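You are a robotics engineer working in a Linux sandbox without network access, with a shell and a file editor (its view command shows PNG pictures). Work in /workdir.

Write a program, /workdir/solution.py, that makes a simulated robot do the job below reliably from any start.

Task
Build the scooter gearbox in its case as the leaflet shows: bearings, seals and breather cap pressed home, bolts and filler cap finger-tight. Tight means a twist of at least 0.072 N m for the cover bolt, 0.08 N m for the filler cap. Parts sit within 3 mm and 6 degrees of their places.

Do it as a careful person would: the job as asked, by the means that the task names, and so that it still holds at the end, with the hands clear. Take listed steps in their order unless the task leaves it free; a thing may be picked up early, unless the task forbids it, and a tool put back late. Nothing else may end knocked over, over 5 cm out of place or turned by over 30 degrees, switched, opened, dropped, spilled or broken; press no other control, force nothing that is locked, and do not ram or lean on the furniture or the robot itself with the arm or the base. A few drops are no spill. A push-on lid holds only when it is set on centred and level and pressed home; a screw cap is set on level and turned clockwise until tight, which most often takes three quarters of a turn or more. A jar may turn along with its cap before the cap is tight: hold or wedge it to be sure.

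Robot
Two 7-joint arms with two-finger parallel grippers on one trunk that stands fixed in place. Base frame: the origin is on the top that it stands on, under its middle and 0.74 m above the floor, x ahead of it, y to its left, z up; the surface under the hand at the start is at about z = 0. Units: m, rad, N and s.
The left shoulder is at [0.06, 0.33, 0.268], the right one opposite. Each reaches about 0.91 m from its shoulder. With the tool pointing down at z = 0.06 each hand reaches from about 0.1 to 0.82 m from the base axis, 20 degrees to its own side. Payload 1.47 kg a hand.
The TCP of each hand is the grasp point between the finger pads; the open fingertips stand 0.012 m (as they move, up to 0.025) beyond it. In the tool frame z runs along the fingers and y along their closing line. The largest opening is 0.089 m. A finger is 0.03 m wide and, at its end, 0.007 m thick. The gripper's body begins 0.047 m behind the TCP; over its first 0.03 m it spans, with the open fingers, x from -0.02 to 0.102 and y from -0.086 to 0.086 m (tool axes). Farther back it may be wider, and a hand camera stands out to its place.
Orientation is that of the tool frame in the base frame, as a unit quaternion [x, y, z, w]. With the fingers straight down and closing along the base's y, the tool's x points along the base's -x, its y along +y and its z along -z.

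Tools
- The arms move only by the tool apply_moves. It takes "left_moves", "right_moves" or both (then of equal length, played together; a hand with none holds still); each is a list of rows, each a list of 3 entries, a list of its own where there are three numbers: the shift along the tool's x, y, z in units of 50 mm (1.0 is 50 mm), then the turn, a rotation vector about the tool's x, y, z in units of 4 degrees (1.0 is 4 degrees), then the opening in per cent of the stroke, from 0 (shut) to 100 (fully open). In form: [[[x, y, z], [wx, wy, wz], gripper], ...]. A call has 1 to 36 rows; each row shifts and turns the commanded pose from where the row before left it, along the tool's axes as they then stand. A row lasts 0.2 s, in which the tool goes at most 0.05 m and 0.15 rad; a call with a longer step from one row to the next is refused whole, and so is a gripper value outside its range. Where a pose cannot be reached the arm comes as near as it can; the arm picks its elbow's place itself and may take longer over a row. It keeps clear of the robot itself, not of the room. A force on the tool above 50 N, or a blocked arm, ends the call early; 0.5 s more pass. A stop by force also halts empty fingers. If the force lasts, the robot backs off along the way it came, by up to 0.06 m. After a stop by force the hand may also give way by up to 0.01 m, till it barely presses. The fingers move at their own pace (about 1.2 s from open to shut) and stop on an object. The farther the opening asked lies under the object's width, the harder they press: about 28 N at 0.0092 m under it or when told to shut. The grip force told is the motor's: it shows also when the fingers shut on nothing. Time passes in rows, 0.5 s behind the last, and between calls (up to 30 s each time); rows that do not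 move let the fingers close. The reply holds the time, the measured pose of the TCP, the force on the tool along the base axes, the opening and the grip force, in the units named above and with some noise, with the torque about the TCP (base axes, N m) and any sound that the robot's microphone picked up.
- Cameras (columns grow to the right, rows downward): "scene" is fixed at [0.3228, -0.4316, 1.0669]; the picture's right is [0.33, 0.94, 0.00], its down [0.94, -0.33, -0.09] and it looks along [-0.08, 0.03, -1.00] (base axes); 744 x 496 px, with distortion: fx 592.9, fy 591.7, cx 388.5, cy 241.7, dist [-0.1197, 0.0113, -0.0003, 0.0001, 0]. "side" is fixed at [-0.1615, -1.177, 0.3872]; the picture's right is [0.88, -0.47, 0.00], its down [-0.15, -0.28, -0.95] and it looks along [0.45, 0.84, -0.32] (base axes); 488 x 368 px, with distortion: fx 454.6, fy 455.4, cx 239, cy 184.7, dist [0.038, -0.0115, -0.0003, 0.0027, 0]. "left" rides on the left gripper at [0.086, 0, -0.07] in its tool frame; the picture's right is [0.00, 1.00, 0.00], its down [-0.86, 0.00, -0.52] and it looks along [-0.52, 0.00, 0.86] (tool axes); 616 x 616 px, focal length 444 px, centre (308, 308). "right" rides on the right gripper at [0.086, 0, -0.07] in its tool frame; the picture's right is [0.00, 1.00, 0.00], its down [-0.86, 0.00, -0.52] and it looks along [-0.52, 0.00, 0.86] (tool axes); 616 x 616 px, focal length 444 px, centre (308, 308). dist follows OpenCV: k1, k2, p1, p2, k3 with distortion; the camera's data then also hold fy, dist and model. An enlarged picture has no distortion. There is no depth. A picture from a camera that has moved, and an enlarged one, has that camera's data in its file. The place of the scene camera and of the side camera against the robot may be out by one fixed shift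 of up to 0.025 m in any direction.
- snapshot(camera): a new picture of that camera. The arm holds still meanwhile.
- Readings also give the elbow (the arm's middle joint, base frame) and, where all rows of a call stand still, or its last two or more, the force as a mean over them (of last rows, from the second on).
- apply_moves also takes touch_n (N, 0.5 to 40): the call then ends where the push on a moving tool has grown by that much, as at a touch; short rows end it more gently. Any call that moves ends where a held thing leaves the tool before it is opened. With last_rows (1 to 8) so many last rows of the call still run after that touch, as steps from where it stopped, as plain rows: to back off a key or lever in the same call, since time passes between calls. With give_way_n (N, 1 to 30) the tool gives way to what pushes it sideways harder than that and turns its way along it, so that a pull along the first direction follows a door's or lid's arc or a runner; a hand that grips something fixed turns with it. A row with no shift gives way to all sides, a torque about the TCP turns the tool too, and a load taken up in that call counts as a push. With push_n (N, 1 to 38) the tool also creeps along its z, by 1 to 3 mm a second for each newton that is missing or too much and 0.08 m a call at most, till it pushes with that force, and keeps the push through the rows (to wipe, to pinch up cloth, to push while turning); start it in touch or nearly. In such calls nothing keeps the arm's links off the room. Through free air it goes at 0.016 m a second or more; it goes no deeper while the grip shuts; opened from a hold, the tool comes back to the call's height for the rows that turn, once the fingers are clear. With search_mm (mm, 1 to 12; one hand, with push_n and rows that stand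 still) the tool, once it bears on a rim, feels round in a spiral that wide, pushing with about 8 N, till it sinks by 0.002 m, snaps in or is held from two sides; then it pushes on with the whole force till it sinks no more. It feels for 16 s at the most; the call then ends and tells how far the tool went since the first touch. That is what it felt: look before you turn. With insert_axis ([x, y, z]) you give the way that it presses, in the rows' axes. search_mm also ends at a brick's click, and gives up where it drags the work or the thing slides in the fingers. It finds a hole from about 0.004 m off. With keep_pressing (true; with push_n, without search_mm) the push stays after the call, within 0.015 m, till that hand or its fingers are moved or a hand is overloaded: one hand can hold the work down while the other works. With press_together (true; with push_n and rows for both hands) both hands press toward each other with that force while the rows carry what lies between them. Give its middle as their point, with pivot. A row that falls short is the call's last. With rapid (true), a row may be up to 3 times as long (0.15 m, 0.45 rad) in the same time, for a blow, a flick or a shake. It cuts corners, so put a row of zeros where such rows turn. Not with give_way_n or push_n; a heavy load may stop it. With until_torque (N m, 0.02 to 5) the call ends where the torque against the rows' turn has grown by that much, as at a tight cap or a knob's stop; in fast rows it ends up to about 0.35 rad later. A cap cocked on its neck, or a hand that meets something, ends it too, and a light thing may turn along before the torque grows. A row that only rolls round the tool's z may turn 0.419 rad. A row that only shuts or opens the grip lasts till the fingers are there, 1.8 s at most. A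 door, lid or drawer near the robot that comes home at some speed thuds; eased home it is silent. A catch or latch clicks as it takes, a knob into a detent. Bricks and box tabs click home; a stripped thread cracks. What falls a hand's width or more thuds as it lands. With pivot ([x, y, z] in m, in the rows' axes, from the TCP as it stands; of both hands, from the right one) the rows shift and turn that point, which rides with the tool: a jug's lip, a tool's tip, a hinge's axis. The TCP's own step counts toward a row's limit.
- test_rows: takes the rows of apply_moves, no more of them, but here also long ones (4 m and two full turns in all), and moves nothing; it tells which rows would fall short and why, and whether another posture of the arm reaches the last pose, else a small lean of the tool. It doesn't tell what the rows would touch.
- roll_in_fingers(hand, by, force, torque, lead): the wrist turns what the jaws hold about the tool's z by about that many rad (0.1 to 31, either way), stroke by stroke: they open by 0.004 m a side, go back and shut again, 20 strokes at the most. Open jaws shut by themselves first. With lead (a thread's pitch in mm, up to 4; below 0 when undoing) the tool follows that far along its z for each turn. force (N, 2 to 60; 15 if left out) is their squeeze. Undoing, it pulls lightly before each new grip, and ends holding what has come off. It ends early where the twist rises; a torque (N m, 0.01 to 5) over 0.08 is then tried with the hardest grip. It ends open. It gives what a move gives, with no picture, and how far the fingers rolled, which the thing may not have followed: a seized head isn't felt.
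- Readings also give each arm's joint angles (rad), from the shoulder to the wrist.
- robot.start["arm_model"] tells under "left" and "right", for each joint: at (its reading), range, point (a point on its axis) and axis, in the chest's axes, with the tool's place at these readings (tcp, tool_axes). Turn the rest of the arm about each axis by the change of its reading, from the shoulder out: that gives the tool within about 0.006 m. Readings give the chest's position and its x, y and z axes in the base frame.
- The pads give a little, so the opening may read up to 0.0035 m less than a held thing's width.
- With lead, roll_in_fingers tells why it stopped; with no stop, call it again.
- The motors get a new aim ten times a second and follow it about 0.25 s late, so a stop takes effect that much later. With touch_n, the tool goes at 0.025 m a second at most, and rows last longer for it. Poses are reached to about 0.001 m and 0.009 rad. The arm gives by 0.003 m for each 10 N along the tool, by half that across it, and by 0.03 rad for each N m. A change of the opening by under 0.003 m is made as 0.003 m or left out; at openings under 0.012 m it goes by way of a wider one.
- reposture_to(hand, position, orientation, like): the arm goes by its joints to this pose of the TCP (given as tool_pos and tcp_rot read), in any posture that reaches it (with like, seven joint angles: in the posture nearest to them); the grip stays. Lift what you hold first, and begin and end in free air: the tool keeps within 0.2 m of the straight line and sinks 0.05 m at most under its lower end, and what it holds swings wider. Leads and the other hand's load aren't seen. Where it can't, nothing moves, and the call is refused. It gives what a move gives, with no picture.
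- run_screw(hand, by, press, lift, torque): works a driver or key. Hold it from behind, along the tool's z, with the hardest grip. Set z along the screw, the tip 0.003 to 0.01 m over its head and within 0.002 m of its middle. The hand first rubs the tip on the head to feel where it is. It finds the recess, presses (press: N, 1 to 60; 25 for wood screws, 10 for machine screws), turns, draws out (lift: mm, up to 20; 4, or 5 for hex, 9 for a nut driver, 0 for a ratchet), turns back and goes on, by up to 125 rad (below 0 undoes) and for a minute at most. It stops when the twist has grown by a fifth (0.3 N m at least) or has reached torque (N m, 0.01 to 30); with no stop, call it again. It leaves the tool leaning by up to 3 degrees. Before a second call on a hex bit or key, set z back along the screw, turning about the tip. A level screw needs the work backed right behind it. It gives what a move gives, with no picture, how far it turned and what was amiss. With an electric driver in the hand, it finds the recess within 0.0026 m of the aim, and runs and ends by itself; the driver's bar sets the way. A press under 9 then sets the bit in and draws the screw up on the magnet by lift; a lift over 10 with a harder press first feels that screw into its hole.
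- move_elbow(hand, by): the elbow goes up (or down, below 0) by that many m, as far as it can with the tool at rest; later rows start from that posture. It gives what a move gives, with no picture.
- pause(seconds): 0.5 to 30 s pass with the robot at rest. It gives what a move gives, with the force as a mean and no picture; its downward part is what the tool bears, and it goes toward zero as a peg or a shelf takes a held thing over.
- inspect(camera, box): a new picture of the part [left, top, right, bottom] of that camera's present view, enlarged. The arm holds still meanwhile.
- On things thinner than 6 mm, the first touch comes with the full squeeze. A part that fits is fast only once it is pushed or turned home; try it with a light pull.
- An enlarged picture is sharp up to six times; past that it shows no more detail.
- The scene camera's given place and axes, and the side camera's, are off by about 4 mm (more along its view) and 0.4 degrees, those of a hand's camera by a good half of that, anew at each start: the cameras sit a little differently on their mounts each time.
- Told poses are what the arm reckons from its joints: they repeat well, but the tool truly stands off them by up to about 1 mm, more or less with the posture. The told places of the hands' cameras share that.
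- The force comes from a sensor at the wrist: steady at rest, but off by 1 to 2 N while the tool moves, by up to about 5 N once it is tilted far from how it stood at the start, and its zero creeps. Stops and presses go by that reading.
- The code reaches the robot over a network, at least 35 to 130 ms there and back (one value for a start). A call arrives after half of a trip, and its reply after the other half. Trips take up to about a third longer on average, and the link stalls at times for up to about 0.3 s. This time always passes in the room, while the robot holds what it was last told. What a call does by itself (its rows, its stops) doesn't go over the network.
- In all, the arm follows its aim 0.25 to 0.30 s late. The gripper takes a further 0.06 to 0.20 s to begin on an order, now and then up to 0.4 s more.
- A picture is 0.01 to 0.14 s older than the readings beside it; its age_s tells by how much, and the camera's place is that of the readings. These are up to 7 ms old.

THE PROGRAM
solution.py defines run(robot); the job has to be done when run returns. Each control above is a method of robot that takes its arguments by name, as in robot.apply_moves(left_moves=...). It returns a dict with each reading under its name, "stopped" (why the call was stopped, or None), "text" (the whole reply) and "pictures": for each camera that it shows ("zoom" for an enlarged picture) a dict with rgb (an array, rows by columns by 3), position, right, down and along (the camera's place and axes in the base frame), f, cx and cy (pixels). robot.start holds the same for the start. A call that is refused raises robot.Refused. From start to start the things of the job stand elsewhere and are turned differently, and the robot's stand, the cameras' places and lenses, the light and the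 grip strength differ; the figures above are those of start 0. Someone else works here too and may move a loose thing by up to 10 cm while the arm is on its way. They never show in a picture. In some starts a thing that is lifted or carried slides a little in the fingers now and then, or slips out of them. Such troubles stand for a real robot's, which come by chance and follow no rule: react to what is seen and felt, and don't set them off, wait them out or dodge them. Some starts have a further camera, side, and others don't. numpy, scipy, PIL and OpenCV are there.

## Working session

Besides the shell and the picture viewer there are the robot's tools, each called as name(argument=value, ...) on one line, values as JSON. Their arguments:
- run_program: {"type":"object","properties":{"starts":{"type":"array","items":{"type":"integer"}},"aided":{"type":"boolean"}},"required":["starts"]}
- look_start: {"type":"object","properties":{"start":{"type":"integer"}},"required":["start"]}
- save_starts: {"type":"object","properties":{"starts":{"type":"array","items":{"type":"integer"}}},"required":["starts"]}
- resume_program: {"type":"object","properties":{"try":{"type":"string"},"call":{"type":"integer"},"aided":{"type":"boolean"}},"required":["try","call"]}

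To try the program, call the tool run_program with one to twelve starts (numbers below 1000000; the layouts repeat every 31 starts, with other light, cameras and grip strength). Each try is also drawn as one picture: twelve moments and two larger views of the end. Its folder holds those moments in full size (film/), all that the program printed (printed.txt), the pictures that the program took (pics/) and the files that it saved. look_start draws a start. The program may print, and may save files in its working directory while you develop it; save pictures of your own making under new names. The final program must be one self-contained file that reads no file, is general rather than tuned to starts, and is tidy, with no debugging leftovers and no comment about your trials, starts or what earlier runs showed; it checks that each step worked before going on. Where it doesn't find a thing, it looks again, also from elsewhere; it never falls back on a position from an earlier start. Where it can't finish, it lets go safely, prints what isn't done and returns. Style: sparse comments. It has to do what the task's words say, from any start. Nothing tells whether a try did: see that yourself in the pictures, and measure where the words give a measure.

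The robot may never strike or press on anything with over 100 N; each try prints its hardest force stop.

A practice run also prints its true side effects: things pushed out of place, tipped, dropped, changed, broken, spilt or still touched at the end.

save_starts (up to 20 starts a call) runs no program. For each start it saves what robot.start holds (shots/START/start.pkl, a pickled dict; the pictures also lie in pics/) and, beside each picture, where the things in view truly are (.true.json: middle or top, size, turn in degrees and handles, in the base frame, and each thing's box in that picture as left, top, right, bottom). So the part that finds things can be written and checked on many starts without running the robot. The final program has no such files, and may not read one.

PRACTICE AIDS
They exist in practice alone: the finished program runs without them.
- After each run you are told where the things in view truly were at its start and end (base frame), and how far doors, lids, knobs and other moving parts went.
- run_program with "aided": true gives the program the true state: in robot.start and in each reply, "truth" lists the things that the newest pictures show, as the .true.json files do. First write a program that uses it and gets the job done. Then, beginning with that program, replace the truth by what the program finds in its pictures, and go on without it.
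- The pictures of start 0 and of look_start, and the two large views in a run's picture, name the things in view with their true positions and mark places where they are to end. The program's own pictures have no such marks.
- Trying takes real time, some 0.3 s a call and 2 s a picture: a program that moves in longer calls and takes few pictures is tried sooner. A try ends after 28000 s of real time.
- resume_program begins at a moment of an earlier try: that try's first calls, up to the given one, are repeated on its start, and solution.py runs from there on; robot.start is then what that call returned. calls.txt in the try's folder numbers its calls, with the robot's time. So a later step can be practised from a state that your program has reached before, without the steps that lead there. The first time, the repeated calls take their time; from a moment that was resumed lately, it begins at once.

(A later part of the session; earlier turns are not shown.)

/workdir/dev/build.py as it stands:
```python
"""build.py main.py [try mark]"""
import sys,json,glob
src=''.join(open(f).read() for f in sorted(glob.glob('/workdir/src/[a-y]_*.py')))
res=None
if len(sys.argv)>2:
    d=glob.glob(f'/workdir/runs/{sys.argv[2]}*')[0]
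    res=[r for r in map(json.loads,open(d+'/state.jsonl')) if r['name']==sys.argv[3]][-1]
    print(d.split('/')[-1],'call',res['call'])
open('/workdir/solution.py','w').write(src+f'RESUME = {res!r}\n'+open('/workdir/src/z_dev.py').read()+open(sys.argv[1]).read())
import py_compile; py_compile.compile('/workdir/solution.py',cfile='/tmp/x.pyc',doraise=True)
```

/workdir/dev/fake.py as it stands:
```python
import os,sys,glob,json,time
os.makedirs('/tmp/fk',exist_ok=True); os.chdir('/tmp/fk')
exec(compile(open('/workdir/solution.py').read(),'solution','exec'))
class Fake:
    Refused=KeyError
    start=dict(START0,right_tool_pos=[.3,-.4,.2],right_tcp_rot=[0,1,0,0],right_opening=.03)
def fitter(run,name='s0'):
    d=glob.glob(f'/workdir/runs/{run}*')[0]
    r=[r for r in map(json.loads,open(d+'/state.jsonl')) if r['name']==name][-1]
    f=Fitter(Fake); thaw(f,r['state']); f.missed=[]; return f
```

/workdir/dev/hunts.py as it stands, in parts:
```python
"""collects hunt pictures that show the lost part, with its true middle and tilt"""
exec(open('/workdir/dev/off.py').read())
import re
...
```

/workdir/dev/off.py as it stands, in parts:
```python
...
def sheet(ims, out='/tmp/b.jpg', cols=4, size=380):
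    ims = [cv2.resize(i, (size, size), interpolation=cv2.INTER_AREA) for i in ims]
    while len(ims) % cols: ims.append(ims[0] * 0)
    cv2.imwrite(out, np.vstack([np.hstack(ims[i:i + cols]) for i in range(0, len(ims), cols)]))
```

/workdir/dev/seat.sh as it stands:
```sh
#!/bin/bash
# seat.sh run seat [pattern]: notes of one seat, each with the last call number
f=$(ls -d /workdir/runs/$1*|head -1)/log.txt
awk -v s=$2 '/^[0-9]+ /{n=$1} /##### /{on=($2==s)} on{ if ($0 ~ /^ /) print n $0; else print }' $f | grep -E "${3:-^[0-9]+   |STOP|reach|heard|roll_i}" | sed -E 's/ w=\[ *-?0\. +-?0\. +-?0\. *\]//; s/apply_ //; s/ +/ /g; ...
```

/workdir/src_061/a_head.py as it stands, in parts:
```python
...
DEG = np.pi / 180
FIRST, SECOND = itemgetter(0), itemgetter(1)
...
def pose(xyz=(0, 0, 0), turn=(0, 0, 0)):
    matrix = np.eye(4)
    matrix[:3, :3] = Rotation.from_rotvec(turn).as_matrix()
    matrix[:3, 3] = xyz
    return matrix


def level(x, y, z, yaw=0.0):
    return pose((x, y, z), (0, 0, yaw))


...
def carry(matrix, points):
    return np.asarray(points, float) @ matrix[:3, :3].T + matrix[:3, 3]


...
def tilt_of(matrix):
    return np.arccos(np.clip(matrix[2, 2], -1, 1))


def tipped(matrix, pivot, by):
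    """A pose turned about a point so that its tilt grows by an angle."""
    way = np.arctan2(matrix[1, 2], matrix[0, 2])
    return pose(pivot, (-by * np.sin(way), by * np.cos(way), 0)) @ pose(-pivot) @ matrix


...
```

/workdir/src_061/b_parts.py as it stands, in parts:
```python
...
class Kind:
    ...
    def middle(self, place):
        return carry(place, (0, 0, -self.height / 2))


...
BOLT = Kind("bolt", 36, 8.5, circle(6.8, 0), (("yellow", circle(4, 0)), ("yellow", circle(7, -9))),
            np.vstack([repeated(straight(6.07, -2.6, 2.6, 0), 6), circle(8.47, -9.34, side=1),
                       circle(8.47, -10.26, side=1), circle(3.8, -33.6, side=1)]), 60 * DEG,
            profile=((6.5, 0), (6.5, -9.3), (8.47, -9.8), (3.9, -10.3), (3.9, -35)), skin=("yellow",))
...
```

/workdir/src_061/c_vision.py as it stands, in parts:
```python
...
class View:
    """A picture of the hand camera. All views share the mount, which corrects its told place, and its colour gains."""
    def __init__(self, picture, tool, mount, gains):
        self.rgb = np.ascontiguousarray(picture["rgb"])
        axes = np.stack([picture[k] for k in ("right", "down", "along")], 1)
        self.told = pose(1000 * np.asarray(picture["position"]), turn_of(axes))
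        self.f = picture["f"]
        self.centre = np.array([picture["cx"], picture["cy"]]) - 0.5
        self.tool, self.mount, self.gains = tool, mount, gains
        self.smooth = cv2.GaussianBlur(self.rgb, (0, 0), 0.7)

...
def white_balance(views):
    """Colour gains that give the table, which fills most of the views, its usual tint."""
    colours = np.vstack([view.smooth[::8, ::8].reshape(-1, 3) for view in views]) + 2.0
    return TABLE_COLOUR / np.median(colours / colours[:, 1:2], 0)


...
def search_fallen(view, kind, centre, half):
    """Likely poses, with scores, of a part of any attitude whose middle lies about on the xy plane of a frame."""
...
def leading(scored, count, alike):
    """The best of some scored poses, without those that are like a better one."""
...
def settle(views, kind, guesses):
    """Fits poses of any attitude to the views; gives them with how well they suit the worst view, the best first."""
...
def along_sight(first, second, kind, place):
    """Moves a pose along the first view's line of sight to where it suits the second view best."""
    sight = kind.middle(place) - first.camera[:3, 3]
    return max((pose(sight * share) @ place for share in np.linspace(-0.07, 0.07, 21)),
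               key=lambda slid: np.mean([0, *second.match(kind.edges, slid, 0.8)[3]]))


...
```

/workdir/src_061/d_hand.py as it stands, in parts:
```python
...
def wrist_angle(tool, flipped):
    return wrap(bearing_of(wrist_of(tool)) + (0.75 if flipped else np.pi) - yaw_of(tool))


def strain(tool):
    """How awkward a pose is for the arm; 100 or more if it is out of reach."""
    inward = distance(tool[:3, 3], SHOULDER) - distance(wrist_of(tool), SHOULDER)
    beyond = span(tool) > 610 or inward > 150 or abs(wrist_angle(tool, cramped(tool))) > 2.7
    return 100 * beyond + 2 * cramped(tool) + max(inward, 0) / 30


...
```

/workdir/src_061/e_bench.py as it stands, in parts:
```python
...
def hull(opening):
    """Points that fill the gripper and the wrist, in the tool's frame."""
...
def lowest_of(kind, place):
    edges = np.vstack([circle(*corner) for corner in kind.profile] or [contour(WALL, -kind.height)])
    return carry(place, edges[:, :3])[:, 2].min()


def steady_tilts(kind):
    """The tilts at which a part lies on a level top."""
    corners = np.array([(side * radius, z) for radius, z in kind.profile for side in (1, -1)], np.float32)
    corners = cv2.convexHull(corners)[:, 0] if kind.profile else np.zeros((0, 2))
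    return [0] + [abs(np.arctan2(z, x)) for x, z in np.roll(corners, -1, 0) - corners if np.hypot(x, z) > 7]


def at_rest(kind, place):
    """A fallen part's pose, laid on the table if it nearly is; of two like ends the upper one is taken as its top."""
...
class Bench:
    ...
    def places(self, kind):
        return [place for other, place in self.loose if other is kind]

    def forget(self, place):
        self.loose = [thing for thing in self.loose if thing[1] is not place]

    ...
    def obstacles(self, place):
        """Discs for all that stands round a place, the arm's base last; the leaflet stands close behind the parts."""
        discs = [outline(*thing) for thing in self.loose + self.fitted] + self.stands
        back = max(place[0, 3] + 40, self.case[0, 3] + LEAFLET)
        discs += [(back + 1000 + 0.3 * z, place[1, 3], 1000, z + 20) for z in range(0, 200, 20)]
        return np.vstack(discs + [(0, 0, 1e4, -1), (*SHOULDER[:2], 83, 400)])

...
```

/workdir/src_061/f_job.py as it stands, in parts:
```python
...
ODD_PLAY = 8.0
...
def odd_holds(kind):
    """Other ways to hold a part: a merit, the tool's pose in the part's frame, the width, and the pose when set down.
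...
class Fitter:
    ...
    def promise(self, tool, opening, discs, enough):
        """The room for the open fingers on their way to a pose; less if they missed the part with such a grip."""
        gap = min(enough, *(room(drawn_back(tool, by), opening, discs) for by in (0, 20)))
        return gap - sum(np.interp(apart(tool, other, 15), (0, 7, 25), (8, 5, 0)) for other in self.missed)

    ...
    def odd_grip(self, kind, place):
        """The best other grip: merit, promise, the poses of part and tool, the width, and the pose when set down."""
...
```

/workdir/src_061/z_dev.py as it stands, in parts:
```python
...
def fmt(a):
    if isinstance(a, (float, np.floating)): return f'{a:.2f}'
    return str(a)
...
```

View /tmp/b.jpg

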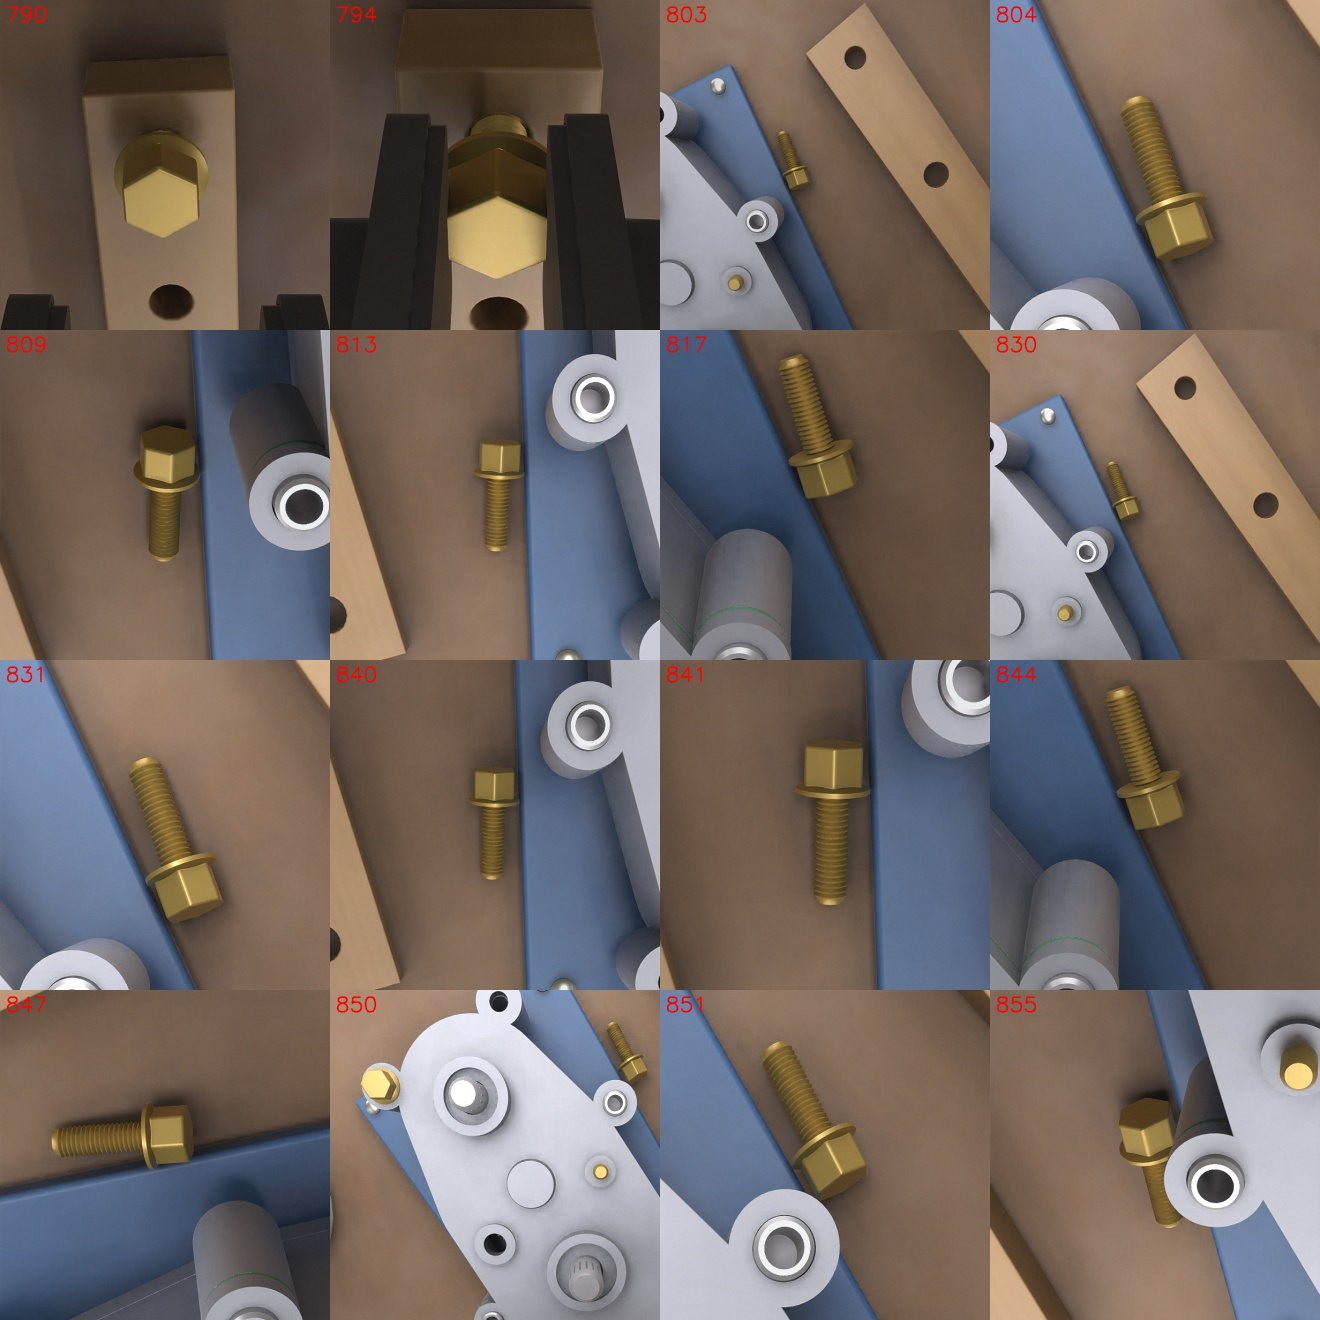

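```bash
cd /workdir && cat > /tmp/t1.py <<'E'
exec(open('/workdir/dev/fake.py').read())
def load(png,gains):
    d=json.load(open(png[:-4]+'.json')); d['rgb']=cv2.imread(png)[...,::-1]
    return View(d,None,np.eye(4),gains)
R='/workdir/runs/061_start813/pics/'
gains=np.ones(3)
gains[:]=white_balance([load(R+f'{n}_zoom.png',gains) for n in (1336,1337,1340,1341,1344,1345,1348,1349,1352,1353,1356,1357,1361,1362)])
f=fitter('052_start720','s15')
b=f.bench
known=b.places(BOLT)[0]; b.forget(known); f.origin=(known,0)
look=BOLT.fallen
for a,c in ((903,906),(903,909),(913,916),(913,919),(963,966),(1027,1030),(1132,1135),(1142,1145)):
    close,other=load(R+f'{a}_zoom.png',gains),load(R+f'{c}_zoom.png',gains)
    guesses=search_fallen(close,look,level(140,-619,8.5),16)
    fits=settle([close],look,leading(guesses,8,lambda a,b:a[:3,2]@b[:3,2]>.95))
    gs=[p for _,p in fits[:3]]
    score,place=settle([close,other],look,[along_sight(close,other,look,at) for at in gs])[0]
    print(a,c,[round(s,2) for s,_ in fits[:3]],round(score,2),BOLT.middle(place),place[:3,2],tilt_of(place)/DEG)
    place=at_rest(BOLT,place)
    m,p,pl,tool,w,rest=f.odd_grip(BOLT,place)
    print('   odd',round(m,2),round(p,2),tool[:3,2],w,tilt_of(rest)/DEG,strain(tool))
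pickle.dump(place,open('/tmp/place.pkl','wb'))
E
python /tmp/t1.py
```

```text
903 906 [np.float64(0.81), np.float64(0.8), np.float64(0.73)] 0.67 [ 139.62 -619.2    10.73] [ 0.26 -0.94  0.22] 77.14302149455031
   odd 6.65 6 [ 0. -0. -1.] 14.895261282350827 89.99999999999999 0.04006732902792767
903 909 [np.float64(0.81), np.float64(0.8), np.float64(0.73)] 0.68 [ 140.09 -619.15    8.97] [ 0.27 -0.95  0.17] 80.48974400964349
   odd 6.65 6 [ 0. -0. -1.] 14.895261282350827 89.99999999999999 0.040066992844428266
913 916 [np.float64(0.74), np.float64(0.72), np.float64(0.7)] 0.64 [ 139.83 -618.94    7.83] [ 0.27 -0.96  0.05] 87.4180449395188
   odd 7.31 6 [ 0.01 -0.04 -1.  ] 13.284000000000013 89.99999999999999 0.37089804126654635
913 919 [np.float64(0.74), np.float64(0.72), np.float64(0.7)] 0.7 [ 140.06 -618.78    8.25] [ 0.25 -0.97  0.05] 87.16471780056126
   odd 7.27 6 [ 0.01 -0.05 -1.  ] 13.284000000000013 89.99999999999999 0.4072096161536251
963 966 [np.float64(0.79), np.float64(0.78), np.float64(0.6)] 0.71 [ 139.51 -618.2     9.4 ] [ 0.24 -0.95  0.21] 78.16236723154633
   odd 6.65 6 [ 0. -0. -1.] 14.895261282350827 89.99999999999999 0.040055026812060156
1027 1030 [np.float64(0.8), np.float64(0.75), np.float64(0.68)] 0.69 [ 138.38 -612.75   10.37] [ 0.25 -0.94  0.22] 77.10462467872927
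   odd 6.65 6 [ 0. -0. -1.] 14.895261282350827 89.99999999999999 0.040065506399349714
1132 1135 [np.float64(0.73), np.float64(0.68), np.float64(0.65)] 0.66 [ 138.47 -617.97    9.51] [ 0.23 -0.95  0.2 ] 78.21378021782338
   odd 6.65 6 [ 0. -0. -1.] 14.895261282350827 89.99999999999999 0.04005313261633698
1142 1145 [np.float64(0.77), np.float64(0.71), np.float64(0.64)] 0.62 [ 138.44 -617.91    8.29] [ 0.22 -0.97  0.04] 87.60455224806998
   odd 7.34 6 [ 0.01 -0.04 -1.  ] 13.284000000000013 89.99999999999999 0.3438196888141931
```

```bash
cd /workdir && cat > /tmp/t2.py <<'E'
exec(open('/workdir/dev/fake.py').read())
f=fitter('052_start720','s15')
b=f.bench
known=b.places(BOLT)[0]; b.forget(known); f.origin=(known,0)
place=pickle.load(open('/tmp/place.pkl','rb'))
print(np.array(steady_tilts(BOLT))/DEG)
kind=BOLT
discs=b.obstacles(place)
for tilt in (79.7,87):
    place=tipped(place,BOLT.middle(place),tilt*DEG-tilt_of(place)); place=pose((0,0,-lowest_of(BOLT,place)))@place
    spins = [level(0, 0, 0, turn * DEG + np.arctan2(place[2, 1], place[2, 0])) for turn in range(0, 360, 10)]
    g=[]
    for spin, (merit, hold, width, rest) in product(spins, odd_holds(kind)):
        tool = place @ spin @ hold
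        if tool[2, 2] < -0.45 and abs(tool[2, 1]) < 0.6 and tilt_of(rest)<.5:
            m=merit - 2 * (1 + tool[2, 2]) - 4 * abs(tool[2, 1])
            p=f.promise(tool,width+ODD_PLAY,discs,6)
            g.append((m-strain(tool)+2*p,m,strain(tool),p,tool[:3,2],width,180-tilt_of(hold)/DEG))
    for x in sorted(g,key=FIRST,reverse=True)[:8]: print(*[fmt(v) for v in x])
    print()
E
python /tmp/t2.py
```

```text
[  0.   101.37 180.   101.37  79.72   0.    79.72]
-1.22 -1.06 0.00 -0.08 [-0.07  0.33 -0.94] 13.75 60.00
-5.33 0.56 0.00 -2.94 [-0.07  0.33 -0.94] 14.47 60.00
-7.04 -1.30 0.00 -2.87 [-0.07  0.33 -0.94] 13.00 60.00
-7.45 1.50 0.00 -4.47 [-0.07  0.33 -0.94] 14.96 60.00
-7.48 1.61 0.00 -4.55 [-0.07  0.33 -0.94] 14.98 60.00
-17.59 -0.55 0.00 -8.52 [-0.07  0.33 -0.94] 13.00 60.00
-22.51 1.50 0.00 -12.01 [-0.07  0.33 -0.94] 14.96 60.00
-24.82 -1.77 0.00 -11.52 [ 0.07  0.36 -0.93] 13.75 60.00

-27.89 1.51 0.00 -14.70 [-0.1   0.44 -0.89] 14.98 60.00
-29.09 -1.16 0.00 -13.97 [-0.1   0.44 -0.89] 13.75 60.00
-29.15 0.46 0.00 -14.80 [-0.1   0.44 -0.89] 14.47 60.00
-35.35 1.40 0.00 -18.37 [-0.1   0.44 -0.89] 14.96 60.00
-38.35 -1.40 0.00 -18.47 [-0.1   0.44 -0.89] 13.00 60.00
-48.29 -0.65 0.00 -23.82 [-0.1   0.44 -0.89] 13.00 60.00
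-49.60 1.40 0.00 -25.50 [-0.1   0.44 -0.89] 14.96 60.00
-52.56 0.79 0.00 -26.67 [ 0.05  0.48 -0.88] 14.98 60.00
```

```bash
cd /workdir && cat >> /tmp/t2.py <<'E'
place=tipped(place,BOLT.middle(place),79.7*DEG-tilt_of(place)); place=pose((0,0,-lowest_of(BOLT,place)))@place
spins = [level(0, 0, 0, turn * DEG + np.arctan2(place[2, 1], place[2, 0])) for turn in (0,180)]
for spin, (merit, hold, width, rest) in product(spins, odd_holds(kind)):
    tool = place @ spin @ hold
    if tool[2, 2] < -0.75 and tilt_of(rest)<.5:
        points = carry(tool, hull(round(width+8)))
        gaps = np.maximum(cdist(points[:, :2], discs[:, :2]) - discs[:, 2], 4 * (points[:, 2:] - discs[:, 3]))
        i,j=np.unravel_index(gaps.argmin(),gaps.shape)
        print(fmt(merit),round(180-tilt_of(hold)/DEG),(hold@pose((0,0,24.8)))[:3,3],fmt(width),fmt(strain(tool)),fmt(wrist_angle(tool,False)),fmt(f.promise(tool,width+8,discs,6)),hull(round(width+8))[i],discs[j])
E
python /tmp/t2.py | tail -n +20
```

```text
1.73 60 [-6.67  0.   -3.46] 14.98 0.00 0.03 -4.55 [ 15.  -18.5  24.8] [    0.     0. 10000.    -1.]
1.62 60 [-7.96  0.    3.79] 14.96 0.00 0.03 -4.47 [ 15.  -18.5  24.8] [    0.     0. 10000.    -1.]
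1.62 60 [-9.7   0.    2.79] 14.96 0.00 0.03 -12.01 [ 15.  -18.5  24.8] [    0.     0. 10000.    -1.]
1.62 60 [-12.29   0.     1.29] 14.96 0.00 0.03 -23.30 [ 15.  -18.5  24.8] [    0.     0. 10000.    -1.]
-0.94 60 [-6.87  0.    3.89] 13.75 0.00 0.03 -0.08 [ 15.  -18.   24.8] [    0.     0. 10000.    -1.]
0.68 60 [-6.87  0.   -0.11] 14.47 0.00 0.03 -2.94 [ 15.  -18.   24.8] [    0.     0. 10000.    -1.]
-1.18 60 [-8.17  0.    7.14] 13.00 0.00 0.03 -2.87 [ 15.  -17.5  24.8] [    0.     0. 10000.    -1.]
-0.43 60 [-9.46  0.    6.39] 13.00 0.00 0.03 -8.52 [ 15.  -17.5  24.8] [    0.     0. 10000.    -1.]
-0.43 60 [-11.2    0.     5.39] 13.00 0.00 0.03 -16.05 [ 15.  -17.5  24.8] [    0.     0. 10000.    -1.]
-0.43 60 [-13.79   0.     3.89] 13.00 0.00 0.03 -27.35 [ 15.  -17.5  24.8] [    0.     0. 10000.    -1.]
2.37 50 [-8.85  0.    2.32] 14.21 0.00 0.03 -18.51 [ 15.  -18.   24.8] [    0.     0. 10000.    -1.]
0.07 50 [-9.63  0.    5.59] 13.00 0.00 0.03 -19.25 [ 15.  -17.5  24.8] [    0.     0. 10000.    -1.]
2.30 50 [-9.63  0.   -6.41] 14.54 0.00 0.03 -27.83 [ 15.  -18.5  24.8] [    0.     0. 10000.    -1.]
0.82 50 [-10.78   0.     4.62] 13.00 0.00 0.03 -24.46 [ 15.  -17.5  24.8] [    0.     0. 10000.    -1.]
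0.82 50 [-12.31   0.     3.34] 14.01 0.00 0.03 -31.41 [ 15.  -18.   24.8] [    0.     0. 10000.    -1.]
0.82 50 [-14.61   0.     1.41] 14.01 0.00 0.03 -41.83 [ 15.  -18.   24.8] [    0.     0. 10000.    -1.]
2.09 40 [-0.64  0.   -6.77] 13.00 0.00 0.03 -14.33 [102.  -50.  -43.2] [    0.     0. 10000.    -1.]
1.85 40 [-1.61  0.   -3.92] 14.58 0.00 0.03 -16.08 [102.  -50.  -43.2] [    0.     0. 10000.    -1.]
1.19 40 [-7.54  0.   -0.98] 14.12 0.00 0.03 -37.32 [102.  -50.  -43.2] [    0.     0. 10000.    -1.]
0.95 40 [-8.5   0.    1.87] 13.00 0.00 0.03 -39.08 [102.  -50.  -43.2] [    0.     0. 10000.    -1.]
2.70 40 [-9.47  0.    0.72] 14.01 0.00 0.03 -43.70 [102.  -50.  -43.2] [    0.     0. 10000.    -1.]
0.89 40 [-9.84  0.    0.95] 13.00 0.00 0.03 -44.99 [102.  -50.  -43.2] [    0.     0. 10000.    -1.]
0.65 40 [-10.8   0.    3.8] 13.00 0.00 0.03 -46.74 [102.  -50.  -43.2] [    0.     0. 10000.    -1.]
1.90 40 [-11.76   0.     2.65] 13.00 0.00 0.03 -51.36 [102.  -50.  -43.2] [    0.     0. 10000.    -1.]
1.90 40 [-13.05   0.     1.12] 14.21 0.00 0.03 -57.52 [102.  -50.  -43.2] [    0.     0. 10000.    -1.]
1.90 40 [-14.98   0.    -1.18] 14.21 0.00 0.03 -66.75 [102.  -50.  -43.2] [    0.     0. 10000.    -1.]
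0.89 40 [9.84 0.   0.95] 13.00 100.00 -3.12 -31.97 [-15.  -17.5  24.8] [    0.     0. 10000.    -1.]
0.65 40 [10.8  0.   3.8] 13.00 100.00 -3.12 -33.73 [-15.  -17.5  24.8] [    0.     0. 10000.    -1.]
1.90 40 [11.76  0.    2.65] 13.00 100.00 -3.12 -38.35 [-15.  -17.5  24.8] [    0.     0. 10000.    -1.]
1.90 40 [13.05  0.    1.12] 14.21 100.00 -3.12 -44.50 [-15.   18.   24.8] [    0.     0. 10000.    -1.]
1.90 40 [14.98  0.   -1.18] 14.21 100.00 -3.12 -53.73 [-15.   18.   24.8] [    0.     0. 10000.    -1.]
1.19 40 [ 7.54  0.   -0.98] 14.12 100.00 -3.12 -24.31 [-15.   18.   24.8] [    0.     0. 10000.    -1.]
0.95 40 [8.5  0.   1.87] 13.00 100.00 -3.12 -26.07 [-15.  -17.5  24.8] [    0.     0. 10000.    -1.]
2.70 40 [9.47 0.   0.72] 14.01 100.00 -3.12 -30.68 [-15.   18.   24.8] [    0.     0. 10000.    -1.]
1.85 40 [ 1.61  0.   -3.92] 14.58 100.00 -3.11 -3.07 [-15.   18.5  24.8] [    0.     0. 10000.    -1.]
```

```bash
cd /workdir && for f in runs/0[3-6]*/log.txt; do if grep -q "bolt had to be set right" $f; then echo "== $f"; awk '/#####/{on=($0 ~ /bolt/)} on && /^   (odd|rest|TROUBLE|found|grip|GAVE)/' $f | grep -A7 -B1 "^   odd" | cut -c1-150 | head -24; fi; done | head -150
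```

```text
== runs/051_start666/log.txt
   found [ 349.09 -398.88    8.18] 74.95
   odd -9.83 (array([ 0.14, -0.81, -0.57]), np.float64(0.0))
   TROUBLE the fingers met something beside the bolt
   found [ 349.37 -398.85    7.96] 75.78
   odd -9.44 (array([ 0.19, -0.82, -0.54]), np.float64(1.2074182697257333e-06))
   TROUBLE the fingers met something beside the bolt
   found [ 349.34 -399.05    8.11] 75.22
   odd -12.71 (array([ 0.06, -0.57, -0.82]), np.float64(0.0))
   TROUBLE the fingers met something beside the bolt
   found [ 349.53 -399.09    7.94] 75.83
   odd -12.98 (array([ 0.07, -0.82, -0.56]), np.float64(0.0))
   TROUBLE the fingers met something beside the bolt
   found [ 349.36 -399.11    7.91] 75.95
   odd -12.66 (array([ 0.05, -0.58, -0.81]), np.float64(0.0))
   TROUBLE the fingers met something beside the bolt
   found [ 349.45 -398.76    8.2 ] 74.87
   odd -8.59 (array([ 0.28, -0.56, -0.78]), np.float64(0.0))
   TROUBLE the fingers met something beside the bolt
   found [ 349.54 -398.82    7.94] 75.82
   odd -10.60 (array([ 0.27, -0.57, -0.77]), np.float64(0.0))
   TROUBLE the fingers met something beside the bolt
   found [ 349.25 -398.61    8.13] 75.13
   odd -12.27 (array([ 0.28, -0.56, -0.78]), np.float64(0.0))
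   TROUBLE the fingers met something beside the bolt
== runs/052_start720/log.txt
   found [ 204.05 -349.24   77.89] 5.25
   odd 6 (array([-0.15,  0.21, -0.97]), np.float64(14.342649630208415), np.float64(0.0))
   grip 16.80 [ 0.1  -0.34 -0.02] [0.3 0.7 1.3]
   rest [ 411.94 -606.48   36.24] 90.00 0.00 [-0.    0.18 -0.98]
   TROUBLE the bolt had to be set right
   found [ 412.05 -606.65   18.24] 0.66
   grip 13.20 [-0.03 -0.1   0.05] [-0.4 -0.6  1.1]
   TROUBLE the bolt hangs askew in the fingers
   found [ 412.05 -606.65   18.24] 0.66
```

```bash
cd /workdir && for f in runs/0[3-6]*/log.txt; do awk -v F=$f '/#####/{k=$3" "$4} /^   found/{fd=$0} /^   odd/{o=$0} /^   grip/{g=$2} /^   rest/{print substr(F,6,12), k, "|", fd, "|", o, "| grip", g, "|", $0}' $f; done | sed 's/np.float64//g; s/array//g; s/  */ /g' | cut -c1-230
```

```text
045_start501 | | | grip | rest [0. 0. 0.] [ 0.2 0.1 -0.2] [0. 0.03 0. ] [-0. -0. 0.]
046_start501 | | | grip | rest [ 0. -0.1 0. ] [-0.1 0.1 0.5] [-0.04 0. 0. ] [-0. -0. -0.]
047_start605 filler cap | found [ 297.67 -580.39 12.62] 88.29 | odd 6 [[ 0.45 -0.86 -0.24 305.65] | grip 24.40 | rest [ 80. -700. 21.] 315.00 0.00 [-0.61 0.61 -0.5 ]
047_start608 dowel | found [ 182.78 -561.68 5.77] 84.21 | odd 6 [[ 0.34 -0.94 0.02 187.51] | grip 12.10 | rest [ 80. -700. 18.] 240.00 90.00 [ 0.09 0.15 -0.98]
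047_start608 dowel | found [ 79.48 -698.17 7.32] 88.57 | odd 6 [[ 0.51 0.86 0.01 81.89] | grip 12.10 | rest [ 80. -700. 18.] 90.00 90.00 [ 0. 0. -1.]
047_start608 dowel | found [ 79.42 -700.25 5.97] 88.23 | odd 6 [[ -0. -1. 0. 79.42] | grip 12.10 | rest [ 80. -620. 18.] 300.00 90.00 [ 0. 0. -1.]
047_start608 dowel | found [ 82.85 -618.2 4.32] 88.50 | odd 6 [[ 0.49 -0.87 0.01 80.83] | grip 11.60 | rest [ 80. -700. 18.] 90.00 90.00 [-0. 0. -1.]
047_start608 dowel | found [ 80.09 -699.17 4.51] 87.63 | odd 6 [[ -0.01 -1. -0. 80.12] | grip 11.60 | rest [ 80. -700. 18.] 90.00 90.00 [ 0. -0. -1.]
047_start608 dowel | found [ 80.44 -700.23 4.07] 88.28 | odd 6 [[ 0. -1. 0. 80.44] | grip 11.60 | rest [ 80. -700. 18.] 90.00 90.00 [-0. -0. -1.]
047_start608 dowel | found [ 80.42 -699.39 3.8 ] 87.34 | odd 6 [[ -0. -1. 0. 80.43] | grip 11.60 | rest [ 80. -620. 18.] 300.00 90.00 [ 0. 0. -1.]
047_start608 dowel | found [ 81.1 -620.12 3.24] 87.23 | odd 6 [[ 0.49 -0.87 0.02 78.82] | grip 11.60 | rest [ 80. -700. 18.] 90.00 90.00 [-0. 0. -1.]
047_start608 dowel | found [ 76.42 -699.56 6.29] 88.11 | odd 6 [[ -0. -1. 0. 76.35] | grip 11.60 | rest [ 80. -580. 18.] 165.00 16.00 [ 0.54 -0.14 -0.83]
047_start610 input shaft | found [ 411.79 -340.31 10.99] 96.12 | odd 6 [[ 0.98 -0.21 -0.07 389.65] | grip 14.50 | rest [ 80. -580. 82.] 300.00 90.00 [ 0.09 -0.15 -0.98]
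047_start610 input shaft | found [ 79.04 -580.02 8.65] 92.86 | odd 6 [[ 0.42 -0.87 -0.27 92.89] | grip 14.70 | rest [ 464.74 -359.02 88.04] 270.00 0.00 [ 0. 0.87 -0.5 ]
050_start650 small bearing | found [ 110.34 -505.33 5.89] 3.44 | odd 6 (([ 0.05, 0.23, -0.97]), (0.0)) | grip 31.30 | rest [ 80. -700. 10.] 90.00 0.00 [ 0. 0.17 -0.98]
051_start650 small bearing | found [ 105.32 -415.43 5. ] 0.00 | odd -3.39 (([-0.14, 0.31, -0.94]), (8.000000000000027)) | grip 32.00 | rest [ 140. -580. 10.] 15.00 8.00 [ 0.2 0.05 -0.98]
051_start650 large bearing | found [ 239.89 -476.89 20.89] 7.15 | odd -10.10 (([-0.05, 0. , -1. ]), (0.0)) | grip 40.10 | rest [ 170. -700. 12.] 105.00 0.00 [-0.04 0.16 -0.99]
051_start666 dowel 18 | found [ 354.49 -373.99 21.37] 88.34 | odd 6 (([-0.31, -0.79, -0.52]), (8.000000000000027)) | grip 11.60 | rest [ 80. -580. 18.] 120.00 8.00 [-0.19 0.32 -0.93]
051_start666 bolt 17 | found [ 298.97 -532.04 28.27] 0.00 | odd 5.22 (([-0., 0., -1.]), (1.2074182697257333e-06)) | grip 13.20 | rest [ 403.93 -702.8 36.16] 285.00 0.00 [ 0. 0. -1.]
051_start666 input seal | found [ 410.06 -577.37 15.98] 46.39 | odd 6 (([ 0.02, -0.11, -0.99]), (8.000000000000027)) | grip 26.00 | rest [ 110. -660. 9.] 315.00 8.00 [-0.37 0.38 -0.85]
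051_start700 output shaft | found [ 391.14 -549.63 10.78] 93.25 | odd 6 (([ 0.42, -0.17, -0.89]), (89.99999999999999)) | grip 16.50 | rest [ 80. -580. 92.] 15.00 90.00 [-0.48 -0.13 -0.87]
051_start700 output shaft | found [ 78.95 -579.09 10.72] 93.08 | odd 6 (([ 0.86, 0.22, -0.45]), (0.0)) | grip 16.80 | rest [ 431.82 -503.99 98.11] 90.00 0.00 [-0. 0.5 -0.86]
051_start715 large bearing | found [ 270.2 -565.67 14.15] 27.61 | odd 6 (([-0.01, 0.04, -1. ]), (8.000000000000027)) | grip 39.30 | rest [ 80. -580. 12.] 120.00 8.00 [-0.19 0.32 -0.93]
051_start715 bolt 25 | found [ 198.81 -193.44 7.86] 76.15 | odd 6 (([ 0.17, -0.7 , -0.69]), (0.0)) | grip 14.40 | rest [ 492.67 -611.43 36.11] 0.00 0.00 [ 0.5 -0. -0.87]
051_start715 output seal | found [ 290.11 -475.86 108.95] 13.89 | odd -1.31 (([-0.08, 0.83, -0.56]), (8.000000000000027)) | grip 31.20 | rest [ 80. -580. 9.] 225.00 8.00 [ 0.62 0.63 -0.47]
051_start715 filler cap | found [ 332.85 -588.75 12.52] 91.23 | odd 2.22 (([-0.13, 0.88, -0.45]), (15.999999999999972)) | grip 24.30 | rest [ 80. -580. 21.] 195.00 16.00 [-0.23 -0.06 -0.97]
052_start720 dowel 21 | found [ 386.8 -507.55 6. ] 90.00 | odd -6.96 (([ 0.13, 0.21, -0.97]), (11.998708494946104), (89.99999999999999)) | grip 11.50 | rest [ 260. -660. 18.] 330.00 90.00 [-0.15 0.09 -0.99]
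052_start720 dowel 21 | found [ 260.07 -659.5 6. ] 90.00 | odd 6 (([ 0.66, -0.38, -0.64]), (12.0), (15.999999999999972)) | grip 11.50 | rest [ 110. -620. 18.] 0.00 16.00 [ 0.41 0. -0.91]
052_start720 bolt 24 | found [ 204.05 -349.24 77.89] 5.25 | odd 6 (([-0.15, 0.21, -0.97]), (14.342649630208415), (0.0)) | grip 16.80 | rest [ 411.94 -606.48 36.24] 90.00 0.00 [-0. 0.18 -0.98]
052_start731 dowel 14 | found [ 344.42 -620.41 6. ] 90.00 | odd 0.91 (([-0.53, -0.39, -0.75]), (11.997982976366721), (15.999999999999972)) | grip 12.00 | rest [ 110. -620. 18.] 0.00 16.00 [ 0.56 -0. -0.83]
052_start731 dowel 8 | found [ 290.99 -719.95 6. ] 90.00 | odd 6 (([ 0.07, 0.64, -0.77]), (11.997982976366721), (15.999999999999972)) | grip 12.00 | rest [ 110. -620. 18.] 0.00 16.00 [ 0.56 -0. -0.83]
053_start773 small bearing | found [ 78.36 -442.46 5. ] 0.00 | odd 5.83 (([-0.09, 0.49, -0.87]), (32.0), (0.0)) | grip 31.50 | rest [ 110. -580. 10.] 105.00 0.00 [-0.13 0.48 -0.87]
057_start769 thrust washer | found [ 346.17 -526.42 8.16] 34.33 | odd 1.22 (([-0.12, -0.2 , -0.97]), (25.992053094914098), (0.0)) | grip 25.60 | rest [ 366.19 -602.63 16.09] 195.00 0.00 [-0.62 -0.17 -0.77]
```

```bash
cd /workdir && python - <<'E'
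exec(open('dev/off.py').read())
R='runs/061_start816/pics/'
fs=sorted(glob.glob(R+'*.json'),key=lambda f:int(os.path.basename(f).split('_')[0]))
ims=[]
for f in fs:
    n=int(os.path.basename(f).split('_')[0])
    if 45<n<=125:
        d=json.load(open(f)); p=np.array(d['position'])*1000; a=np.array(d['along'])
        g=p-a*p[2]/a[2]
        print(n,os.path.basename(f)[-9:-5],p.round(0),g.round(0)[:2],round(d.get('f',0)))
        im=cv2.imread(f[:-5]+'.png'); cv2.putText(im,str(n),(10,40),0,1.3,(0,0,255),2); ims.append(im)
sheet(ims[:20],size=280,cols=5)
E
```

```text
48 ight [ 319. -403.  305.] [ 142. -455.] 444
50 ight [ 213. -345.  305.] [ 265. -520.] 444
52 ight [ 213. -345.  199.] [ 247. -461.] 444
55 ight [ 319. -402.  200.] [ 203. -436.] 444
57 ight [ 261. -508.  199.] [ 228. -393.] 444
60 ight [ 156. -450.  200.] [ 271. -417.] 444
70 zoom [  62. -564.  149.] [  62. -473.] 1589
75 zoom [  65. -567.   99.] [  65. -508.] 1617
89 zoom [ 240. -474.  350.] [ 164. -540.] 1008
90 zoom [ 240. -474.  350.] [ 164. -540.] 2653
92 zoom [ 240. -474.  350.] [ 164. -540.] 2653
93 zoom [ 240. -474.  350.] [ 164. -540.] 2653
94 zoom [ 240. -474.  350.] [ 164. -540.] 2653
95 zoom [ 240. -474.  350.] [ 164. -540.] 2653
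97 zoom [ 240. -474.  350.] [ 164. -540.] 2653
101 zoom [ 179. -587.  349.] [ 228. -497.] 2653
104 zoom [ 252. -458.  349.] [ 293. -364.] 1980
105 zoom [ 252. -458.  349.] [ 293. -364.] 2653
107 zoom [ 252. -458.  349.] [ 293. -364.] 2628
111 zoom [ 340. -364.  350.] [ 270. -437.] 2653
118 zoom [ 141. -456.  173.] [ 244. -438.] 1598
122 zoom [ 141. -456.  122.] [ 214. -443.] 1608
```

View /tmp/b.jpg

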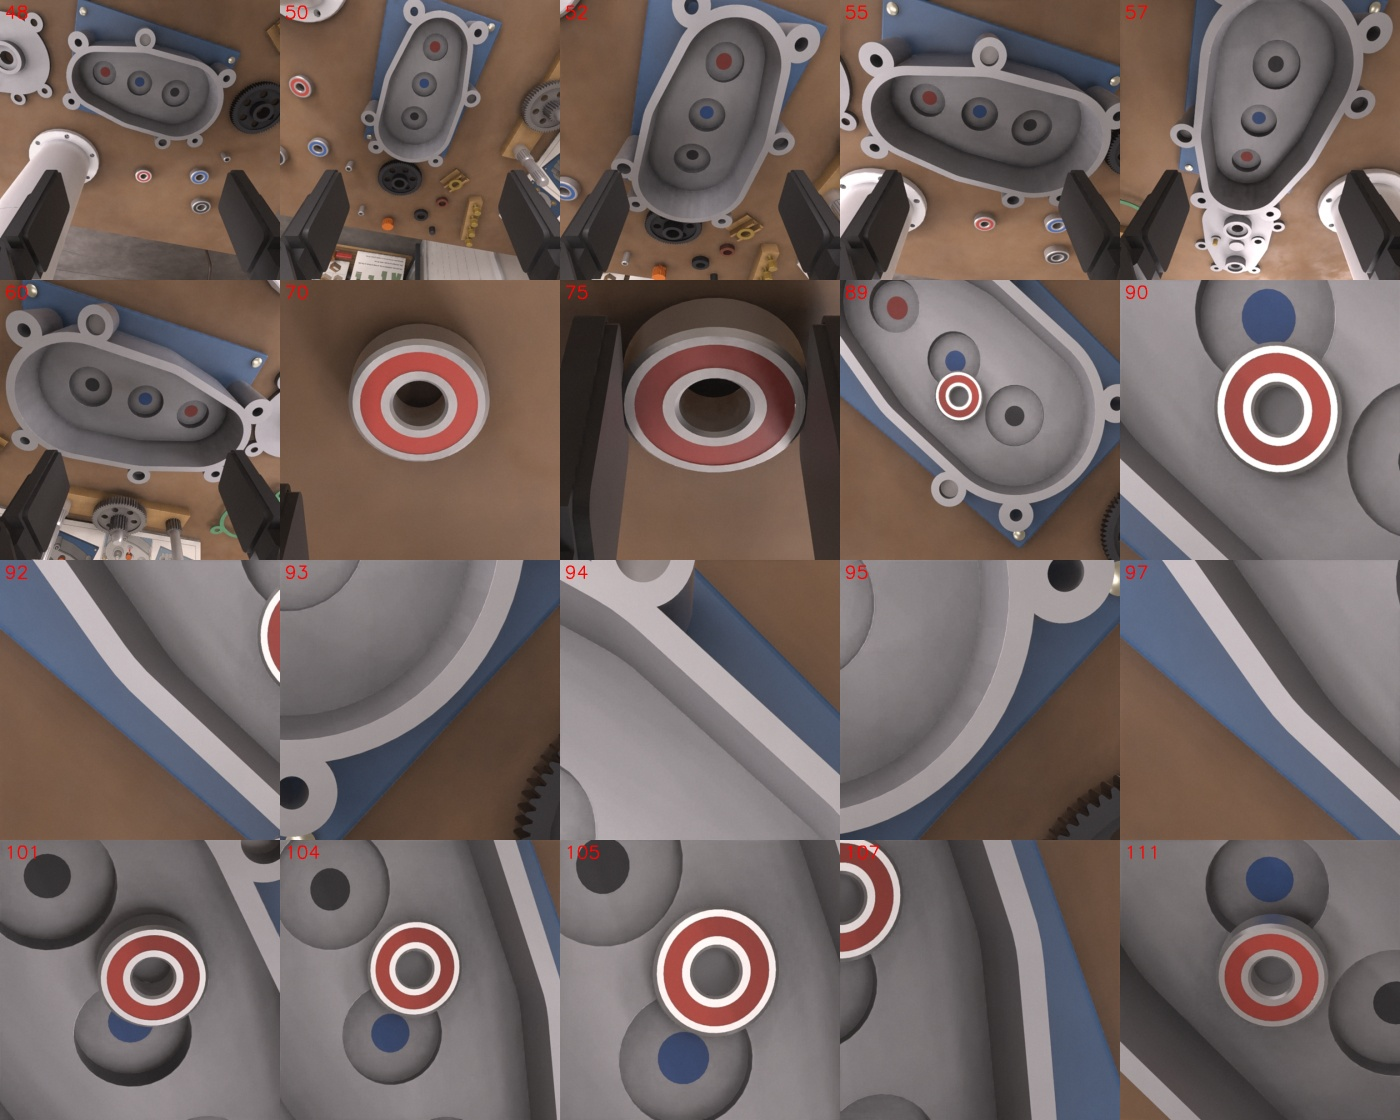

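```bash
cd /workdir && for f in runs/05[1-3]*/log.txt; do awk -v F=$f '/#####/{k=$3" "$4} /^   fed/{fd=$2} /^   touch/{t=$2; n=0} /^   press/{n++; if (k ~ /bearing/) printf "%s %s fed %s touch %s press%d %s\n", substr(F,6,12),k,fd,t,n,$0}' $f; done | sed 's/  */ /g' > /tmp/p.txt; grep -c . /tmp/p.txt; grep "press1" /tmp/p.txt | awk '{print $2,$5,$7,$10}' | sort | awk '{a[$1]=a[$1]" "$3; b[$1]=b[$1]" "$4} END{for(k in a) {print k, "touch", a[k]; print k, "15N", b[k]}}'; grep -l "not heard" runs/*/printed.txt; grep -h "not heard" runs/*/printed.txt | sort | uniq -c
```

```text
138
small touch  1.55 1.78 1.63 1.75 1.57 1.07 1.21 1.63 1.73 1.86 1.37 1.72 1.97 1.11 1.56 1.94 1.30 1.57 2.00 0.11
small 15N  1.45 1.58 1.43 1.55 1.27 0.97 1.01 1.33 1.43 1.56 1.17 1.52 1.77 0.91 1.26 1.64 1.10 1.37 1.80 0.11
large touch  1.22 1.71 1.68 1.15 0.00 1.18 1.38 1.04 1.54 1.63 0.80 1.63 1.31 1.72 1.52 2.11 1.36 1.45 1.35 1.58 1.55
large 15N  1.02 1.41 1.38 0.85 0.00 0.98 1.18 0.84 1.34 1.43 0.60 1.43 1.21 1.52 1.32 1.71 1.26 1.25 1.15 1.48 1.25
medium touch  1.37 1.54 1.34 1.48 1.70 1.44 1.78 2.16 0.95 1.50 1.35 1.56 1.66 1.37 1.27 1.86 1.31 1.70 1.73
medium 15N  1.17 1.24 1.24 1.28 1.40 1.14 0.48 1.96 0.75 1.30 0.85 1.36 1.46 1.17 1.07 1.46 1.01 1.50 1.53
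runs/061_start816/printed.txt
      1 The small bearing is down in its seat, but was not heard to snap in.
```

```bash
cd /workdir && W=190 bash dev/seat.sh 053_start769 0 | tail -42
```

```text
52 ##### 0 small bearing
52 found [75.8 -548.05 5. ] 0.00
52 usual 15 0.00
59 look small bearing [-1.93 2.1 0.03] 0.03 0.13 0.97
62 grip 32.10 [0.04 0.25 0.15] [-0.1 0.3 0.8]
63 ref [-0.19 0.21 19.17] [-0.15 0.02 19.17] [-0.07 0.02 19.08] [0.06 0.02] 1.00 1.00
64 carry [31. 31. 31. 73. 78. 78. 78. 78. 78. 78. 78. 78. 78.] -6.61
66 hold [-0.15 0.02 19.17] [-0.02 0. 0.03] -0.01 [0.03 0.06] 0.88
67 locate [0.11 -0.44 0.35] 0.03 0.65
69 hold [-0.14 0.02 19.17] [-0.03 0. 0.04] -0.00 [0.07 0.02] 0.94
70 locate [0.15 -0.74 0.19] 0.05 0.63
71 lined [-0.16 0.64 0.39]
73 lined [-0.36 0.14 0.99]
78 fed 4.39 [-0.2 -0.5 0.1]
82 r11 d=[0.2 -0.1 16. ] w=[0. -0.1 0. ] g=0.0 touch_n=4 -> t=130 p=[240.5 -373.2 51.8] yaw=-89.7 tilt=[0.1 0.2] F=[0.1 0.4 1.3] T=[0.01 0.01 0. ] o=0.0/22 STOP row 11: touch
82 touch 1.56
83 press 1.26 [-2.8 1. 15.2] False
84 r3 d=[0.1 -0.4 3.9] g=0.0 -> t=132 p=[240.6 -373.1 50.5] yaw=-89.8 tilt=[-0. 0.2] F=[-4.5 4.2 28.4] T=[-0.01 0.11 -0.03] o=0.0/22 || heard: snap
84 press 0.26 [-4.5 4.2 28.4] True
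88 sight small bearing [-0. 0.3 -0.1] [-0.04 -0.08] 0.92
```

```bash
cd /workdir && cat dev/drops3.py dev/mkdrop.sh dev/sub.py dev/seat.sh; for f in runs/0[3-6]*/log.txt; do awk -v F=$f '/#####/{k=$3" "$4; d=0} /DROPPED/{d=1} /TROUBLE the part slipped/{if(!d) print k; d=0}' $f; done | sed 's/ [0-9]*$//' | sort | uniq -c | sort -rn; cat runs/0[3-6]*/log.txt | grep -c "##### 1 "
```

```text
def _screw(self, seat, home, above): self.let_go(6)
_confirm = Fitter.confirm
Fitter.screw = _screw
Fitter.confirm = lambda self, seat, home: None if seat.lead else _confirm(self, seat, home)
_use = Hand.use
LIMIT = [1e9]
def use(self, control, **k):
    if self.robot.n > LIMIT[0] and not self.holds:
        LIMIT[0] = 1e9; raise GiveUp('too many calls')
    return _use(self, control, **k)
Hand.use = use
def run(robot):
    f = begin(robot); hand = f.hand
    rng = np.random.default_rng(SEED) if RESUME else dice(robot)
    if not RESUME:
        left = Hand(hand.robot, 'left')
        left.rise_to(390); left.line(upright(320,170,400,-20*DEG))
        f.prepare()
        mark(f, 's0')
    first = int(RESUME['name'][1:]) if RESUME else 0
    skip = set(globals().get('SKIP', ())); out = []
    global print
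    say, print = __import__('builtins').print, lambda *a: None
    for n, seat in list(enumerate(SEATS))[first:globals().get('LAST', 99)]:
        if n in skip: continue
        FUSE[0] = int(rng.integers(5, 26)) if rng.random() < CHANCE.get(n, CHANCE[None]) else None
        dbg('#####', n, seat.kind.name, FUSE[0]); drop = FUSE[0] is not None
        LIMIT[0] = hand.robot.n + 420
        try:
            f.install(seat)
            if drop: out.append(f'{n}')
        except (GiveUp, Trouble) as e:
            dbg('GAVE UP', e); out.append(f'{n}!'); FUSE[0] = None; LIMIT[0] = 1e9; f.back_off()
            f.bench.wanted[seat.kind] -= 1
            if n < 3: skip |= {(4, 5, 3)[n], 6, 7}
            if n in (3, 5): skip |= {6, 7}
            if n == 11: break
        mark(f, f's{n + 1}')
    hand.rise_to(240)
    say(' '.join(out))
# mkdrop.sh run sN rows
python dev/build.py dev/drops3.py $1 s$2 && cat >> solution.py <<EOT
SEED = 1; LAST = $2 + 1; CHANCE = {None: 1}
class R:
    def integers(self, a, b): return $3
    def random(self): return 0
np.random.default_rng = (lambda f: lambda s: R() if s == 1 else f(s))(np.random.default_rng)
EOT
cat >> solution.py <<EOT
_thaw = thaw
def thaw(f, text):
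    _thaw(f, text)
    f.bench.stands += [(*carry(place, (x, y, 0))[:2], 14, 11) for place in f.bench.places(WASHER) for x, y in product((-10, 10), repeat=2)]
EOT
sed -i 's/hand.robot.n + 420/hand.robot.n + 170/' solution.py
def sub(path, old, new):
    s=open(path).read(); assert s.count(old)==1,(path,old,s.count(old)); open(path,'w').write(s.replace(old,new))
def cut(path, start, end, new):
    s=open(path).read(); a=s.index(start); b=s.index(end,a) if end else len(s); open(path,'w').write(s[:a]+new+s[b:])
A,P,V,H,B,J=('/workdir/src/'+n+'.py' for n in ('a_head','b_parts','c_vision','d_hand','e_bench','f_job'))
#!/bin/bash
# seat.sh run seat [pattern]: notes of one seat, each with the last call number
f=$(ls -d /workdir/runs/$1*|head -1)/log.txt
awk -v s=$2 '/^[0-9]+ /{n=$1} /##### /{on=($2==s)} on{ if ($0 ~ /^ /) print n $0; else print }' $f | grep -E "${3:-^[0-9]+   |STOP|reach|heard|roll_i}" | sed -E 's/ w=\[ *-?0\. +-?0\. +-?0\. *\]//; s/apply_ //; s/ +/ /g; s/stopped in row/row/; s/ \(right hand\)//; s/\[ /[/g' | cut -c1-${W:-200}
      5 small bearing
      3 final gear
      3 countershaft
      2 medium bearing
      2 large bearing
      2 dowel
      1 output seal
      1 input shaft
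      1 filler cap
      1 cover
      1 bolt
63
```

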